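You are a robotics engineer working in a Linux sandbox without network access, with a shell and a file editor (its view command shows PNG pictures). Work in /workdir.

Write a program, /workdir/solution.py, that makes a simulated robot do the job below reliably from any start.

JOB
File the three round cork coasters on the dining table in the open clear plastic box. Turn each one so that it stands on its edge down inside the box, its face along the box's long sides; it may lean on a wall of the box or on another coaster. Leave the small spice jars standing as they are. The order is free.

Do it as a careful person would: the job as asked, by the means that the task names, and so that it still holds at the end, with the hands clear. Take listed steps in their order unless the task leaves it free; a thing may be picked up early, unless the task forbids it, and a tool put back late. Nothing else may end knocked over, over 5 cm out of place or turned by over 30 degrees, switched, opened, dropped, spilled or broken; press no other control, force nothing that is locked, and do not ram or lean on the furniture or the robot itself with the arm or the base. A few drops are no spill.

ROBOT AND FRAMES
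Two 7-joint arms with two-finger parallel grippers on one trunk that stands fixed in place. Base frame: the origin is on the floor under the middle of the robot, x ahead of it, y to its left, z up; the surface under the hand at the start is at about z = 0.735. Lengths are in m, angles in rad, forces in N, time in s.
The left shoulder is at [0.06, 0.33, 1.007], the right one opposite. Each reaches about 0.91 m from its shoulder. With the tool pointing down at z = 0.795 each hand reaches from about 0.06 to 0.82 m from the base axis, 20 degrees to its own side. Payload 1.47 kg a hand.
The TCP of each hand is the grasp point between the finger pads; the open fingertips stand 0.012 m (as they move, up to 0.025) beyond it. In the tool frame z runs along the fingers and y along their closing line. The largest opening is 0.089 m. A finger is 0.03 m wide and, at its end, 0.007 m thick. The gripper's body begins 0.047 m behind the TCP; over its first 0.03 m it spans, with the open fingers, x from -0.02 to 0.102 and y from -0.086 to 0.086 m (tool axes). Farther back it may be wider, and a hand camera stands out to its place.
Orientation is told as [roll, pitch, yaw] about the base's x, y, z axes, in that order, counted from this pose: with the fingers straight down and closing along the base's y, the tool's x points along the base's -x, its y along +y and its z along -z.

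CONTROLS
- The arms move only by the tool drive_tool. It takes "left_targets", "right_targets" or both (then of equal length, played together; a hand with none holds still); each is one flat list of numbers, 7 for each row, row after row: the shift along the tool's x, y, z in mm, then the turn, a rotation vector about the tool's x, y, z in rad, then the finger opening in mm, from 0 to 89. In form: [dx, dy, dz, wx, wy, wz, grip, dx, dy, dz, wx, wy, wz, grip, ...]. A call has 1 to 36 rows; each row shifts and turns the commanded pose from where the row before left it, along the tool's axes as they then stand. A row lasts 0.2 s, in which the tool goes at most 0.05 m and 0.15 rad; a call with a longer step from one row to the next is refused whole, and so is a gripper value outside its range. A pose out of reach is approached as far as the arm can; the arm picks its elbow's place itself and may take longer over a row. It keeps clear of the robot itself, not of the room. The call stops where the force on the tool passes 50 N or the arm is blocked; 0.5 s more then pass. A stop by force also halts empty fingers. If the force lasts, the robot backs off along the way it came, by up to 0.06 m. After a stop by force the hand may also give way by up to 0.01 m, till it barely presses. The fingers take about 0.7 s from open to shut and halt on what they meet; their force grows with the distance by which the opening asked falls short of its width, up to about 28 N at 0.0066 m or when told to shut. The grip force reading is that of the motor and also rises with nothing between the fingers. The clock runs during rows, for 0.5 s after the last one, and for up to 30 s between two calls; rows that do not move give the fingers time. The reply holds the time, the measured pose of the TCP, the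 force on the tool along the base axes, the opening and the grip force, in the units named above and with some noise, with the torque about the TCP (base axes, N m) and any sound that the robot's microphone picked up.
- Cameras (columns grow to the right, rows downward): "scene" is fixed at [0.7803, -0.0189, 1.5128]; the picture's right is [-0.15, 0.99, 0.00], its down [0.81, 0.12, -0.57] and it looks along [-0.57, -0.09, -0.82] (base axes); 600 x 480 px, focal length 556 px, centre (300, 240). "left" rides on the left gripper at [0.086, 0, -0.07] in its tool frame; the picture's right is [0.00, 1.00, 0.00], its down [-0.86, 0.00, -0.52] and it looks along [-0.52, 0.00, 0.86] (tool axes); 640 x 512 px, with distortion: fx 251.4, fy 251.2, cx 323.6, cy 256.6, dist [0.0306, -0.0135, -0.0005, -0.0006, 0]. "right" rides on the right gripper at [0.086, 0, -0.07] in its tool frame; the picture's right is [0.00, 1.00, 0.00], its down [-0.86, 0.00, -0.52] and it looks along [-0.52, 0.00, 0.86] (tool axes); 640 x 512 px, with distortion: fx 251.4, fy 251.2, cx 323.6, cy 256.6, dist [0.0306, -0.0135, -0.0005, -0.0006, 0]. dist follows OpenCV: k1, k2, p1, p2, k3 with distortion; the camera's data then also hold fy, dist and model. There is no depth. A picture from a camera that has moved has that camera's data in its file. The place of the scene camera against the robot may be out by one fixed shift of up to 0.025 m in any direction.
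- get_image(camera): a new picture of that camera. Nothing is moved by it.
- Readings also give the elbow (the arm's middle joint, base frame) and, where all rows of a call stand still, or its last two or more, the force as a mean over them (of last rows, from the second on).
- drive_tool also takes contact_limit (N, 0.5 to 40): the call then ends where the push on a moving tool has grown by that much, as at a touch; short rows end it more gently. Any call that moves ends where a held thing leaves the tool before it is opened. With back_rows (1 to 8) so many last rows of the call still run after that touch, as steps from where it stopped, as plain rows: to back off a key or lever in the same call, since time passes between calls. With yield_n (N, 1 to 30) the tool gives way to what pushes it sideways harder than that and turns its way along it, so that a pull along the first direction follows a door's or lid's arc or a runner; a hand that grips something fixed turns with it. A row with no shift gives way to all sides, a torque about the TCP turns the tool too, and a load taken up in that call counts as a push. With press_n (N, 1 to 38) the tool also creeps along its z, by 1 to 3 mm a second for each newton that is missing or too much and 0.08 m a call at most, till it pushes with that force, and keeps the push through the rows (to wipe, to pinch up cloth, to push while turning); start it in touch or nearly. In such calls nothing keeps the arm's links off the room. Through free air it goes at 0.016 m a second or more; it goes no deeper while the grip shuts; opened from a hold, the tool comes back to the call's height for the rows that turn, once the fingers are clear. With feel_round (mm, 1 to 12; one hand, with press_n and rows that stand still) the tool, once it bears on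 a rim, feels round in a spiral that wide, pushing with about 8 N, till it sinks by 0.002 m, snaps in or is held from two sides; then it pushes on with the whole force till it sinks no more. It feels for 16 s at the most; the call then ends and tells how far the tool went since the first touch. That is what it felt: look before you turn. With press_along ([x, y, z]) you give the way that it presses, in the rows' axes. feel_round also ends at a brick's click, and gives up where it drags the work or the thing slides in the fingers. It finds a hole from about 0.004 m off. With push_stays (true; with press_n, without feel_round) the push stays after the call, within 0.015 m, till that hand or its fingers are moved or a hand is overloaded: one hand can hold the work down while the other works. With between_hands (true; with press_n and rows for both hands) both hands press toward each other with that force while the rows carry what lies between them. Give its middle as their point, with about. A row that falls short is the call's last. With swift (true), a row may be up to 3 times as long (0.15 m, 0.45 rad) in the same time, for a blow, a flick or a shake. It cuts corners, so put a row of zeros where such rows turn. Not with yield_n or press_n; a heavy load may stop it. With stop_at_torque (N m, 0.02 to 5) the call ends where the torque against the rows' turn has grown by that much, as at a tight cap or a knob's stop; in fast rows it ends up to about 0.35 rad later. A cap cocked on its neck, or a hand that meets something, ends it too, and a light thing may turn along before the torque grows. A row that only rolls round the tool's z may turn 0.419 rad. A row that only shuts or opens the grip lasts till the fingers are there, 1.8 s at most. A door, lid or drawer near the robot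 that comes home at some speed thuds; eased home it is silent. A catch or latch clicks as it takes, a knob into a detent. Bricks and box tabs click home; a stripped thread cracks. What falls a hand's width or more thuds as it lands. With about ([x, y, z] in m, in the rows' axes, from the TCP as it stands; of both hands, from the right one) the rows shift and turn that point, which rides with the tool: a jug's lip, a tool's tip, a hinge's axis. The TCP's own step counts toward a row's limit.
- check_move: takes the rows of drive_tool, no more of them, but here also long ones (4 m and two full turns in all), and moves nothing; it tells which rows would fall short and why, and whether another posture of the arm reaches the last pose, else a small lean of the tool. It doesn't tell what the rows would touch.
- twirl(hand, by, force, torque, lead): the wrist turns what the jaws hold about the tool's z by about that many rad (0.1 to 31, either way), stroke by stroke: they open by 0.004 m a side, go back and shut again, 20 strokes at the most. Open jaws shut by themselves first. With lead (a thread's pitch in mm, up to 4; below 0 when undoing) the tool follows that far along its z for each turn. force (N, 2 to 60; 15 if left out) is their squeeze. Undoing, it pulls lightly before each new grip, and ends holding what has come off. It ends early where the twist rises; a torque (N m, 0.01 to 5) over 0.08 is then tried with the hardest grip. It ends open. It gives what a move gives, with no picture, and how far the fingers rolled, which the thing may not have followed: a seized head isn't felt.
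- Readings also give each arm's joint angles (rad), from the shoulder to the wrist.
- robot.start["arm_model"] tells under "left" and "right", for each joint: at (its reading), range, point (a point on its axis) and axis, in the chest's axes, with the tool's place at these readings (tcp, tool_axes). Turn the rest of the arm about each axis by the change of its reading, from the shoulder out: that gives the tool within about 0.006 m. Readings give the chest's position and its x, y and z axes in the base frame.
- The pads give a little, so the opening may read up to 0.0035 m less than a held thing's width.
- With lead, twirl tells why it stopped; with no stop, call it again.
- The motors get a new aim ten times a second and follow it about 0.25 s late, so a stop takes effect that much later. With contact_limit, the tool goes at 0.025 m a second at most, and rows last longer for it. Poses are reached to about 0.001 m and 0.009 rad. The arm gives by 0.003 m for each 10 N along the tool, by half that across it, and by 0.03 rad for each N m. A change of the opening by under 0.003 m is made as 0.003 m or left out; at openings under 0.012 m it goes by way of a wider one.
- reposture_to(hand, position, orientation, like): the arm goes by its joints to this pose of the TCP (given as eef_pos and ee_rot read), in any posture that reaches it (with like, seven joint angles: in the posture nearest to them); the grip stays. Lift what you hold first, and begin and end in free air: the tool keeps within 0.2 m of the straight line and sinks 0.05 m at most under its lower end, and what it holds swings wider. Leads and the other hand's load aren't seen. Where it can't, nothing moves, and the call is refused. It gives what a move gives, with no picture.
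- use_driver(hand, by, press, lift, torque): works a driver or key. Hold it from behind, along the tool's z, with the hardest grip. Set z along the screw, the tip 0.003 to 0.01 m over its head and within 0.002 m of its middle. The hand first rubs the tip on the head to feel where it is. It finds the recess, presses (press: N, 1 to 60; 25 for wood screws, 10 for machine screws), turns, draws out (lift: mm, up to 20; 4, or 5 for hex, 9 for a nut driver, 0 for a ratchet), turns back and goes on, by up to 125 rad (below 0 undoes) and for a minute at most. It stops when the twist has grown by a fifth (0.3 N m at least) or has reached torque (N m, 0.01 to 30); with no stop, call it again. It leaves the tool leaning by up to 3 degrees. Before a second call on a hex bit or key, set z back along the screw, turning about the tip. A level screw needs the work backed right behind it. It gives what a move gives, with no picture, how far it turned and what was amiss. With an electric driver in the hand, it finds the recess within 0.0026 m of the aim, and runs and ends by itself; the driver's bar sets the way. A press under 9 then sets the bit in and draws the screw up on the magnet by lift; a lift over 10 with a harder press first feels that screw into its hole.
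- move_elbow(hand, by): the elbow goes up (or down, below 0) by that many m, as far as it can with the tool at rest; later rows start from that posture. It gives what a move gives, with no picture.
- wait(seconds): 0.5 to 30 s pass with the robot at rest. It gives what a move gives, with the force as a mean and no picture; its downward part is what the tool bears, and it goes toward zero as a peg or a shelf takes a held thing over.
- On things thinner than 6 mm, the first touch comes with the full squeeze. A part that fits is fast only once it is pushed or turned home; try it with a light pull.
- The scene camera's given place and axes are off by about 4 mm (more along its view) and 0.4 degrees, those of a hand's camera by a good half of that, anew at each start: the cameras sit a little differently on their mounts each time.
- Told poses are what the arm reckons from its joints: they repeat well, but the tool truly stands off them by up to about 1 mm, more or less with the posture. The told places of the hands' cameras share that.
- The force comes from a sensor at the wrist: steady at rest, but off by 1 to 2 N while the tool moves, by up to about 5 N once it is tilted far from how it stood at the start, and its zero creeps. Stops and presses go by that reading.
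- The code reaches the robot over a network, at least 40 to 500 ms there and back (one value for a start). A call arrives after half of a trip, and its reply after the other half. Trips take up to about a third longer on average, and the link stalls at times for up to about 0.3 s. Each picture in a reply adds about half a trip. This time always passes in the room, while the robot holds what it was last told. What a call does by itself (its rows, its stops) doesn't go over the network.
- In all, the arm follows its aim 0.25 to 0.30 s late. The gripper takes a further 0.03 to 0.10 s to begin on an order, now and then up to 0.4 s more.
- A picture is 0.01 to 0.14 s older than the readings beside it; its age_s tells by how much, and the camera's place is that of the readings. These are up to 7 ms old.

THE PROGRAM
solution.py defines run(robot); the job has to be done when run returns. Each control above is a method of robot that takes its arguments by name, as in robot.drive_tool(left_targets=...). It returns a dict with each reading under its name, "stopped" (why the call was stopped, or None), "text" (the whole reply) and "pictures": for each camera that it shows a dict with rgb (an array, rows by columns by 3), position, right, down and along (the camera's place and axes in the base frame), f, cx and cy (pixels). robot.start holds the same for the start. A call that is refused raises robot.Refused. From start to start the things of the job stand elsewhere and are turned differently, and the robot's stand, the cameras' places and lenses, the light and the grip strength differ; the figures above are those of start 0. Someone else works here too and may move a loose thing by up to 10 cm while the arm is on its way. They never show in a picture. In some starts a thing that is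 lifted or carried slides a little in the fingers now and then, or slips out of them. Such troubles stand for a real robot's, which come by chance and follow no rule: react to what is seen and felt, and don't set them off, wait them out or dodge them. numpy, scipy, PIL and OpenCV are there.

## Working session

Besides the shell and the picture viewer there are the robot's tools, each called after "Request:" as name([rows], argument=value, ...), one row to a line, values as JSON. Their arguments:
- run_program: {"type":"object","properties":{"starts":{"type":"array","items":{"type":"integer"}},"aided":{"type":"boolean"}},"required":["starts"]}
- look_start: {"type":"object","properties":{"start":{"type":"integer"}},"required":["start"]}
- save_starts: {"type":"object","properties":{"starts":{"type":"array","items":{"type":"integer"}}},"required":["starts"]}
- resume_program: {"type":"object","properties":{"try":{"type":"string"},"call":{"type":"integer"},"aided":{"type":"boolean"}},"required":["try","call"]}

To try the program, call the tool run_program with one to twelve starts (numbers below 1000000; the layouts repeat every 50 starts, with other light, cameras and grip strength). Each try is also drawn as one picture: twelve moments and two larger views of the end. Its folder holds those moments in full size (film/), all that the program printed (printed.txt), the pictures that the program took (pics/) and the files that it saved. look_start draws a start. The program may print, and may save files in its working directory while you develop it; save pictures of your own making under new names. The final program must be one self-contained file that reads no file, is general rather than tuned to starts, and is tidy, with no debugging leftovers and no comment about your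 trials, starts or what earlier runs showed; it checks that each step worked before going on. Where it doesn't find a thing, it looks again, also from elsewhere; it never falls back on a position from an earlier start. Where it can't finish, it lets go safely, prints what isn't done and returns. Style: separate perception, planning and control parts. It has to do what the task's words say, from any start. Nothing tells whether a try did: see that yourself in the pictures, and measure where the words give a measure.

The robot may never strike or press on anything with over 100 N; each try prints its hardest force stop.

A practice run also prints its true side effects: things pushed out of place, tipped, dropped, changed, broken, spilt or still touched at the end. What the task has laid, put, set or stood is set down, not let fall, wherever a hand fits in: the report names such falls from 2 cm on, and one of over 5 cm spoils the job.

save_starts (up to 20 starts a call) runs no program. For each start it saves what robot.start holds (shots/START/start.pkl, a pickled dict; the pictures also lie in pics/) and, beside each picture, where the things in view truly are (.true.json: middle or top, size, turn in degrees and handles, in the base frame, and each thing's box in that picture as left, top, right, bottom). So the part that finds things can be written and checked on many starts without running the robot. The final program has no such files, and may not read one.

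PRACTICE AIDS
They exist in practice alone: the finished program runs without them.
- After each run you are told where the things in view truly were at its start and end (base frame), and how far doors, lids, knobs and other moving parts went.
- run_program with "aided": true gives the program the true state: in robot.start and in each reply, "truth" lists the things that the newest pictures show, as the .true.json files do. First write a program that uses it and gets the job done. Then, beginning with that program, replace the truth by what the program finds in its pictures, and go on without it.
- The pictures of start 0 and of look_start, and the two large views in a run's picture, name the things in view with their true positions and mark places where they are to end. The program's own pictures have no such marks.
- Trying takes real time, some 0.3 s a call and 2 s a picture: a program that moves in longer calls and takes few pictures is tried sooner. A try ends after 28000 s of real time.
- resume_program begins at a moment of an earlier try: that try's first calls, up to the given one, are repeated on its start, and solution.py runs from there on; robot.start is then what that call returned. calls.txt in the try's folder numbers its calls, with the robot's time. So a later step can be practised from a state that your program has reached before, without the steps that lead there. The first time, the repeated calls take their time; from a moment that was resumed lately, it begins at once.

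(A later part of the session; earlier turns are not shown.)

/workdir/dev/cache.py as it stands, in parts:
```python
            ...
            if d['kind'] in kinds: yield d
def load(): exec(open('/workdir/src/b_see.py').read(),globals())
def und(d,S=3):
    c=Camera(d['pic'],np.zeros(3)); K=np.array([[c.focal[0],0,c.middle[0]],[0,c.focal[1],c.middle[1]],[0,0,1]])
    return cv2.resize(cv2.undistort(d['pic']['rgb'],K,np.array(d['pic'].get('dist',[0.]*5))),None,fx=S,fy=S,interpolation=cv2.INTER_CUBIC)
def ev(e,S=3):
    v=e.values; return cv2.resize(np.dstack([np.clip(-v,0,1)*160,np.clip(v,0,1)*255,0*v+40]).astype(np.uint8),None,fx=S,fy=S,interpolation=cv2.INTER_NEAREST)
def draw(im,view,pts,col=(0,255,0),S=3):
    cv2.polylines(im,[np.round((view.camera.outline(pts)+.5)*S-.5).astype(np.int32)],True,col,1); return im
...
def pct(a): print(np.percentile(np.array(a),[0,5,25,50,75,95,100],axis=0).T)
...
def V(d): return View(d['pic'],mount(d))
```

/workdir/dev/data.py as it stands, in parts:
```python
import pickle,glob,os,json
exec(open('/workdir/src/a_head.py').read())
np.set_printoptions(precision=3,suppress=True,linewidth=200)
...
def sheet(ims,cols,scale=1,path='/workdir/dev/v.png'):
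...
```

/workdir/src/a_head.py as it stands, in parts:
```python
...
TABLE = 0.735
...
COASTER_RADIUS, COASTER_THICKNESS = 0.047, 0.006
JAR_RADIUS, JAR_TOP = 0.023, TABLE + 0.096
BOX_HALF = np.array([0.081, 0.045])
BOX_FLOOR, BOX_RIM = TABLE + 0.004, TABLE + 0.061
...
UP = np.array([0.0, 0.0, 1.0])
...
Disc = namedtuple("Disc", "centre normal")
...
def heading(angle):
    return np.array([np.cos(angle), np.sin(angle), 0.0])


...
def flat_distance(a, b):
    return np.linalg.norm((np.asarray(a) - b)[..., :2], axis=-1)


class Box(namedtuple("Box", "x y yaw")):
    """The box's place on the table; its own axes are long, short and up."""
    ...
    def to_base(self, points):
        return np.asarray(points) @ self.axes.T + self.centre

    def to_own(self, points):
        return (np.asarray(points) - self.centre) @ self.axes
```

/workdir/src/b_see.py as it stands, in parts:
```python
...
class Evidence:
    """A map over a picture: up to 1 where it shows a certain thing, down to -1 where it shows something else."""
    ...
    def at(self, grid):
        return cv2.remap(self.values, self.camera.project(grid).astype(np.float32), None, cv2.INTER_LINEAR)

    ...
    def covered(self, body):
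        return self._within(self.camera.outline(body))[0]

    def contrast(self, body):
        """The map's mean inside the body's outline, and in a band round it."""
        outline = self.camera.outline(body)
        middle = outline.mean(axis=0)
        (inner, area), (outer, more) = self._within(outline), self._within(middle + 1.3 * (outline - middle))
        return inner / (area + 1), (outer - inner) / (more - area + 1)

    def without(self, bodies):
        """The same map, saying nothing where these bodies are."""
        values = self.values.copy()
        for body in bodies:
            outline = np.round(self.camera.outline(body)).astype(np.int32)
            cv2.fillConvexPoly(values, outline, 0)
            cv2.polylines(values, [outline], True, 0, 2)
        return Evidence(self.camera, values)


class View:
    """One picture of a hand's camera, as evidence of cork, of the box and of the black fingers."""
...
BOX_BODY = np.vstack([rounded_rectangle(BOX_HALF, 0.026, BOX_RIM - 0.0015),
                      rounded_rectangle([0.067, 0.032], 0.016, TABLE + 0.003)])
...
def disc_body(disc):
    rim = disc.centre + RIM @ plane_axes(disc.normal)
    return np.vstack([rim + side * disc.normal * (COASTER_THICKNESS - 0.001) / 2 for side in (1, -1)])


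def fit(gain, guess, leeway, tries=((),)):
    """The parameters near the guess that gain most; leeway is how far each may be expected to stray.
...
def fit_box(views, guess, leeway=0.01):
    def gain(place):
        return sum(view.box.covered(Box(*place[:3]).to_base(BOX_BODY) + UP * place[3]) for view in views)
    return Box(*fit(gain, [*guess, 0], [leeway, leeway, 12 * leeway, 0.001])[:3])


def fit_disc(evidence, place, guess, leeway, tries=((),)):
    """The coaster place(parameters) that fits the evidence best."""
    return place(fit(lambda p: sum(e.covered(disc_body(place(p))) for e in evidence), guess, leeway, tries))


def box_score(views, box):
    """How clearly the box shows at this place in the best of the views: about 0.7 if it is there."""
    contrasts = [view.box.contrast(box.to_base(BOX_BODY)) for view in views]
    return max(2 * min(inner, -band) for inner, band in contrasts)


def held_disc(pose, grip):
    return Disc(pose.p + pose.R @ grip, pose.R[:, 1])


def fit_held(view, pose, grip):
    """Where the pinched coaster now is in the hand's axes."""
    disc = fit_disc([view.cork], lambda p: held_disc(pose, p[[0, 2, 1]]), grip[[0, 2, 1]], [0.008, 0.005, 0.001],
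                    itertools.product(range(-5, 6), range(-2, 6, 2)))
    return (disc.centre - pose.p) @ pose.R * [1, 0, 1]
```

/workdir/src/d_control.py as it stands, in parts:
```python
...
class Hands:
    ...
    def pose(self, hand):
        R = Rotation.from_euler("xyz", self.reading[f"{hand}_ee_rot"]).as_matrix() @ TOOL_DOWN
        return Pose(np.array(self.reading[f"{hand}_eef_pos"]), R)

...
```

```bash
cd /workdir; cat > dev/t13.py <<'E'
exec(open('/workdir/dev/cache.py').read())
R=pickle.load(open('/tmp/R.pkl','rb')); ims=[]
for run,i in [('011_start12',45),('011_start12',68),('011_start6',67),('011_start8',23),('011_start9',65),('013_start10',67),('013_start8',21),('013_start5',68)]:
    d=[d for d in R if d['run'].endswith(run) and d['i']==i][0]; v=V(d); p=d['pose']; t=min(d['coasters'],key=lambda t:np.linalg.norm(t['centre']-p.p)); gt=p.R.T@(t['centre']-p.p)
    for im in (und(d),ev(v.cork)):
        draw(im,v,disc_body(held_disc(p,gt)),(0,0,255)); ims.append(im[330:1230,860:1090])
sheet(ims,8,.9)
E
python dev/t13.py
```

```text
(no output)
```

View /workdir/dev/v.png

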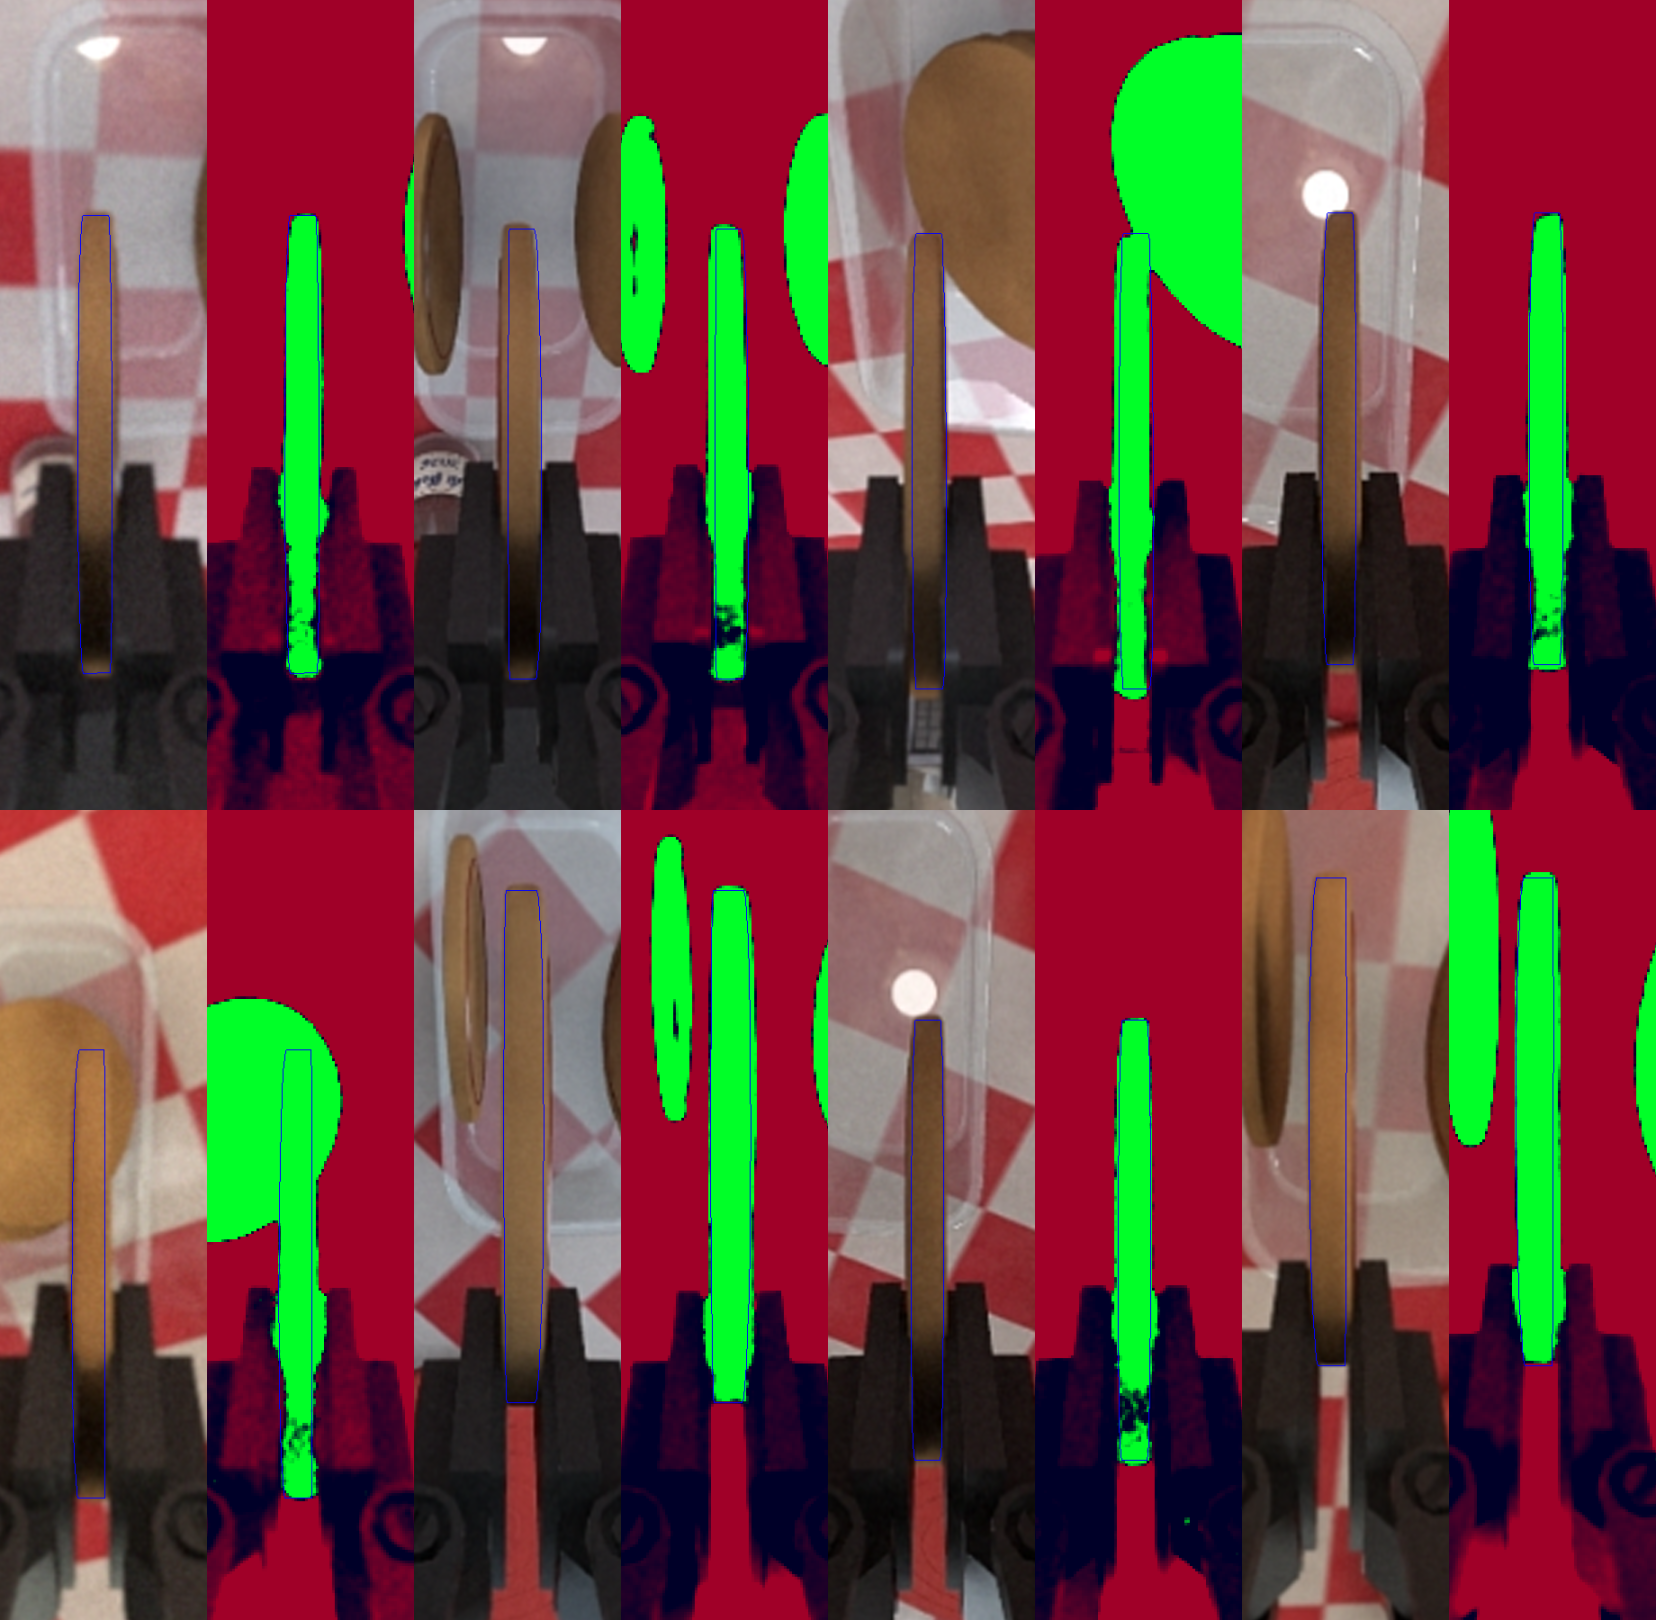

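```bash
cd /workdir; python - <<'E'
s=open('src/b_see.py').read()
a=s.index("def fit_disc(")
s=s[:a]+'''def box_score(views, box):
    """How clearly the box shows at this place in the best of the views: about 0.7 if it is there."""
    contrasts = [view.box.contrast(box.to_base(BOX_BODY)) for view in views]
    return max(2 * min(inner, -band) for inner, band in contrasts)


def fit_lying(view, centre, rise=0.003):
    """A level coaster near this centre, whose height is known to about rise."""
    return Disc(fit(lambda p: view.cork.covered(disc_body(Disc(p, UP))), centre, [0.01, 0.01, rise]), UP)


def cork_score(view, disc):
    """How clearly a coaster shows in this place by itself: near 1 if it is there."""
    inner, band = view.cork.contrast(disc_body(disc))
    return inner - max(band + 0.4, 0)


def fit_held(view, pose):
    """The middle of the pinched coaster in the hand's axes, from the ends of its edge-on strip, or None."""
    eye = (view.camera.position - pose.p) @ pose.R * [1, 0, 1]
    angles = np.radians(np.arange(-12, 66, 0.1))
    rays = np.column_stack([-np.sin(angles), 0 * angles, np.cos(angles)])
    running = np.cumsum(view.cork.at(pose.p + (eye + 0.125 * rays[None]) @ pose.R.T)[0] - 0.1)
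    middle = np.searchsorted(angles, np.radians(35))
    first, last = np.argmin(running[:middle]), middle + np.argmax(running[middle:])
    grip = eye + rays[(first + last) // 2] * COASTER_RADIUS / np.sin((angles[last] - angles[first]) / 2)
    return grip if abs(grip[0]) < 0.055 and 0.03 < grip[2] < 0.075 else None


def fit_standing(view, box, guess, others):
    """How a coaster stands in the box near the guess, and the share of its picture that is cork."""
    hidden = view.cork.values * (view.cork.values < 0)
    cork = view.cork.without([disc_body(disc) for disc in others])
    cork = Evidence(view.camera, np.minimum(cork.values, np.where(hidden < 0, hidden, 1)))

    def body(place):
        return disc_body(Stand(guess.wall, *place).disc(box))

    place = fit(lambda p: cork.covered(body(p)), guess[1:], [0.1, 0.01, 0.002, 0.03], itertools.product(range(8), range(-3, 4)))
    return Stand(guess.wall, *place), view.cork.contrast(body(place))[0]


def grid(xs, ys):
    return np.stack(np.meshgrid(xs, ys, 0.0, indexing="ij"), axis=-1)[:, :, 0]


PLAN = grid(np.arange(0.16, 1.0, 0.004), np.arange(-0.62, 0.62, 0.004))
STENCIL = grid(*2 * [0.004 * np.arange(-32, 33)])


def match(plan, inside, outside):
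    """By how much the evidence inside a stencil exceeds that in a band outside it, all over the plan."""
    return cv2.filter2D(plan, -1, inside / inside.sum() - outside / outside.sum(), borderType=cv2.BORDER_CONSTANT)


def peaks(scores, least, most):
    """The cells of the highest local maxima."""
    cells = np.argwhere((scores >= cv2.dilate(scores, np.ones((11, 11), np.uint8))) & (scores > least))
    return sorted(map(tuple, cells), key=lambda cell: -scores[cell])[:most]


def find_box(views):
    """The box, wherever it is in these views, or None."""
    plan = sum(view.box.at(PLAN + UP * (TABLE + BOX_RIM) / 2) for view in views)
    yaws = np.radians(np.arange(0, 180, 15))
    beyond = [np.max(abs(Box(0, 0, yaw).to_own(STENCIL)[..., :2]) - BOX_HALF, axis=-1) for yaw in yaws]
    scores = np.array([match(plan, b < 0, (b > 0.005) & (b < 0.03)) for b in beyond])
    guesses = [Box(*PLAN[cell][:2], yaws[scores.argmax(axis=0)[cell]]) for cell in peaks(scores.max(axis=0), 0.15, 3)]
    boxes = [fit_box(views, fit_box(views, guess)) for guess in guesses]
    return max((box for box in boxes if box_score(views, box) > 0.25), key=lambda box: box_score(views, box), default=None)


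def find_lying(views, support):
    """The coasters that lie at the height of this support, the clearest first."""
    distance, height, found = flat_distance(STENCIL, 0), support + COASTER_THICKNESS / 2, []
    for view in views:
        scores = match(view.cork.at(PLAN + UP * height), distance < COASTER_RADIUS, abs(distance - 0.055) < 0.008)
        for cell in peaks(scores, 1.1, 6):
            sized = fit_lying(view, PLAN[cell] + UP * height, 0.02)
            if abs(sized.centre[2] - height) < 0.022 and cork_score(view, sized) > 0.8:
                centre = fit_lying(view, PLAN[cell] + UP * height, 0.0003).centre
                found.append((scores[cell], Disc(np.append(centre[:2], height), UP)))
    discs = []
    for _, disc in sorted(found, key=lambda scored: -scored[0]):
        if all(flat_distance(disc.centre, other.centre) > COASTER_RADIUS for other in discs):
            discs.append(disc)
    return discs
'''
s=s.replace('''    def without(self, bodies):
        """The same map, saying nothing where these bodies are."""
        values = self.values.copy()
        for body in bodies:
            outline = np.round(self.camera.outline(body)).astype(np.int32)
            cv2.fillConvexPoly(values, outline, 0)
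            cv2.polylines(values, [outline], True, 0, 2)
        return Evidence(self.camera, values)
''','''    def without(self, bodies):
        """The same map less the evidence that these bodies account for."""
        most = np.ones_like(self.values)
        for body in bodies:
            cv2.fillConvexPoly(most, np.round(self.camera.outline(body)).astype(np.int32), 0)
        return Evidence(self.camera, np.minimum(self.values, most))
''')
s=s.replace('''    hidden = view.cork.values * (view.cork.values < 0)
''','').replace('''    cork = Evidence(view.camera, np.minimum(cork.values, np.where(hidden < 0, hidden, 1)))
''','')
open('src/b_see.py','w').write(s)
s=open('src/a_head.py').read()
s=s.rstrip()+'''


class Stand(namedtuple("Stand", "wall lean along offset twist")):
    """How a coaster stands in the box: the long wall it leans to (+1 or -1 along the short axis), its lean, its
    place along the box, its distance from the box's middle line at the rim's height, and its turn out of line."""

    @property
    def lane(self):
        """The distance of its foot from the box's middle line."""
        return self.offset - (BOX_RIM - BOX_FLOOR) * np.tan(self.lean)

    def disc(self, box):
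        length = heading(box.yaw + self.twist)
        rise = UP * np.cos(self.lean) + self.wall * np.cross(UP, length) * np.sin(self.lean)
        foot = box.to_base([self.along, self.wall * self.lane, BOX_FLOOR])
        return Disc(foot + rise * COASTER_RADIUS, np.cross(rise, length))


'''
open('src/a_head.py','w').write(s)
E
cat > dev/t12.py <<'E'
exec(open('/workdir/dev/cache.py').read())
R=pickle.load(open('/tmp/R.pkl','rb')); H=[]
for d in R:
    if d['kind']=='survey': continue
    v=V(d); p=d['pose']; t=min(d['coasters'],key=lambda t:np.linalg.norm(t['centre']-p.p)); gt=p.R.T@(t['centre']-p.p)
    g=fit_held(v,p)
    if g is None or abs(g-gt).max()>.005: print(d['run'][-11:],d['i'],g,gt)
    else: H.append((g-gt)*1000)
pct(H)
R=pickle.load(open('/tmp/R2.pkl','rb')); run=None; out=[]
for d in R:
    if d['kind']!='after' or d['run'][-11:].strip('/')[:3] not in('011','013'): continue
    if d['run']!=run: run=d['run']; filed=[]; known=[]; print('\n'+run[-11:],end=' ')
    v=V(d); box=fit_box([v],d['box'],.004); p=d['pose']; own=d['box'].to_own(p.p); wall=int(np.sign(own[1]))
    T=[t for t in d['coasters'] if t['centre'][2]<.8 and flat_distance(t['centre'],box.centre)<.08]
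    n=sum(f.wall==wall for f in filed); filed.append(Stand(wall,.12,wall*.011*(1 if n==0 else -1),.035-.007*n,0)); sc=[0]*len(filed)
    for k in [len(filed)-1]+list(range(len(filed))):
        filed[k],sc[k]=fit_standing(v,box,filed[k]._replace(lean=.12,twist=0),[f.disc(box) for j,f in enumerate(filed) if j!=k])
    for f,s in zip(filed,sc):
        c=f.disc(box).centre; t=min(T,key=lambda t:np.linalg.norm(t['centre']-c)); print('[%.0f/%.0f o%.0f e%.0f s%.2f]'%(np.degrees(f.lean),abs(90-t['tilt']),f.offset*1000,1000*np.linalg.norm(t['centre']-c),s),end='')
    print(' |',end=' ')
S=pickle.load(open('/tmp/S.pkl','rb')); print()
for s in S[:22]:
    vs=[View(p,np.zeros(3)) for p in s['pics']]; L=find_lying(vs,JAR_TOP); print(len(L),len(find_lying(vs,TABLE)),[round(1000*min(np.linalg.norm(d.centre-s['coasters'],axis=1))) for d in L],end=' | ')
E
python dev/t12.py
```

```text
/005_start0 42 None [-0.001  0.     0.049]
/005_start0 62 [0.004 0.    0.038] [0.001 0.001 0.05 ]
/009_start0 42 None [-0.001  0.001  0.049]
/009_start0 62 [0.004 0.    0.037] [ 0.   -0.    0.05]
011_start10 44 None [-0.001 -0.     0.049]
011_start10 67 None [0.    0.    0.051]
011_start14 65 None [-0.001  0.     0.05 ]
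/011_start6 67 None [0.    0.001 0.049]
/011_start8 65 None [-0.001  0.001  0.05 ]
/011_start9 65 [0.006 0.    0.046] [-0.001 -0.001  0.051]
/011_start9 67 [0.005 0.    0.047] [-0.001 -0.001  0.051]
013_start10 44 None [0.001 0.    0.049]
[[-2.038 -1.536 -1.013 -0.538  0.017  0.781  1.629]
 [-1.209 -0.957 -0.42  -0.025  0.32   0.872  1.514]
 [-3.374 -0.291  0.659  1.197  1.809  2.655  3.304]]

011_start10 [8/8 o35 e1 s0.84] | [7/8 o35 e2 s0.96][7/7 o36 e1 s0.88] | [7/8 o35 e1 s0.94][30/31 o36 e1 s0.99][31/31 o29 e1 s0.99] | 
011_start11 [9/9 o35 e2 s0.92] | [9/9 o36 e2 s0.97][8/8 o35 e1 s0.94] | [2/3 o33 e1 s0.95][42/43 o34 e1 s0.98][43/43 o26 e0 s0.98] | 
011_start12 [7/7 o36 e1 s0.90] | [6/7 o36 e1 s0.95][8/9 o35 e1 s0.81] | [6/7 o34 e1 s0.96][7/23 o32 e4 s0.99][27/23 o36 e2 s0.98] | 
011_start13 [9/9 o35 e1 s0.93] | [45/47 o33 e1 s0.99][46/47 o26 e2 s0.99] | 
011_start14 [7/7 o35 e1 s0.93] | [6/7 o36 e1 s0.97][8/8 o35 e1 s0.89] | [22/24 o34 e2 s0.99][7/8 o36 e1 s0.93][23/24 o28 e1 s0.98] | 
011_start15 [8/8 o35 e1 s0.91] | [7/8 o35 e2 s0.96][8/7 o36 e2 s0.81] | 
011_start16 [7/7 o35 e2 s0.89] | [6/7 o36 e2 s0.95][7/7 o35 e1 s0.86] | [4/5 o36 e1 s0.94][43/44 o34 e1 s0.98][43/44 o27 e2 s0.99] | 
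/011_start5 [9/9 o35 e1 s0.95] | [8/9 o36 e1 s0.98][7/7 o35 e1 s0.92] | [43/44 o35 e2 s0.99][4/5 o35 e2 s0.95][44/44 o28 e2 s0.99] | 
/011_start6 [6/7 o35 e1 s0.89] | [29/30 o34 e1 s0.99][34/30 o34 e4 s0.98] | [48/45 o29 e4 s0.99][44/45 o35 e2 s0.99][57/45 o32 e18 s0.88] | 
/011_start7 [7/7 o35 e1 s0.85] | [6/7 o36 e1 s0.96][8/9 o35 e1 s0.90] | [44/44 o36 e1 s0.99][4/5 o35 e2 s0.94][43/44 o27 e1 s0.99] | 
/011_start8 [8/8 o35 e1 s0.88] | [6/8 o36 e2 s0.95][9/9 o35 e1 s0.94] | [3/5 o36 e2 s0.93][44/44 o35 e2 s0.98][44/44 o29 e2 s0.99] | 
/011_start9 [7/7 o35 e1 s0.92] | [33/33 o30 e3 s1.00][33/33 o35 e1 s0.99] | [39/46 o26 e4 s0.99][44/46 o33 e1 s0.99][8/5 o33 e9 s0.80] | 
013_start10 [9/9 o35 e1 s0.90] | [7/9 o35 e2 s0.96][7/7 o35 e1 s0.91] | [7/9 o36 e2 s0.95][7/7 o35 e1 s0.96][8/8 o29 e1 s0.92] | 
/013_start5 [8/8 o34 e1 s0.90] | [7/8 o35 e1 s0.97][9/9 o35 e1 s0.93] | [8/8 o33 e1 s0.97][8/9 o36 e1 s0.97][8/9 o26 e1 s0.96] | 
/013_start7 [7/7 o35 e1 s0.91] | [6/7 o35 e1 s0.95][8/8 o35 e2 s0.88] | [5/6 o33 e1 s0.96][8/9 o35 e1 s0.95][8/9 o28 e1 s0.96] | 
/013_start8 [7/7 o35 e1 s0.90] | [6/7 o36 e2 s0.95][8/7 o35 e1 s0.92] | [5/7 o36 e1 s0.92][7/7 o34 e1 s0.94][7/8 o28 e1 s0.91] | 
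3 0 [4, 2, 3] | 3 0 [3, 4, 4] | 3 0 [2, 4, 2] | 3 0 [1, 1, 1] | 3 0 [3, 2, 2] | 3 0 [3, 4, 4] | 3 0 [5, 4, 3] | 3 0 [3, 0, 2] | 3 0 [2, 2, 2] | 3 0 [1, 1, 2] | 3 0 [2, 2, 6] | 3 1 [3, 2, 3] | 3 0 [4, 2, 1] | 3 0 [3, 5, 4] | 3 1 [1, 1, 3] | 3 0 [4, 2, 3] | 3 0 [1, 1, 2] | 3 0 [2, 1, 3] | 3 0 [5, 4, 3] | 3 0 [3, 5, 4] | 3 0 [4, 2, 3] | 3 0 [1, 0, 2] | 
```

```bash
cd /workdir; cat > dev/t13.py <<'E'
exec(open('/workdir/dev/cache.py').read())
R=pickle.load(open('/tmp/R.pkl','rb')); ims=[]
for run,i in [('005_start0',42),('005_start0',62),('011_start10',44),('011_start10',67),('011_start14',65),('011_start8',65),('011_start9',65),('013_start10',44)]:
    d=[d for d in R if d['run'].endswith(run) and d['i']==i][0]; v=V(d); p=d['pose']; t=min(d['coasters'],key=lambda t:np.linalg.norm(t['centre']-p.p)); gt=p.R.T@(t['centre']-p.p)
    for im in (und(d),ev(v.cork)):
        draw(im,v,disc_body(held_disc(p,gt)),(0,0,255)); ims.append(im[130:1330,860:1090])
sheet(ims,16,.5)
E
cat >> src/b_see.py <<'E'


def held_disc(pose, grip):
    return Disc(pose.p + pose.R @ grip, pose.R[:, 1])
E
python dev/t13.py
```

```text
(no output)
```

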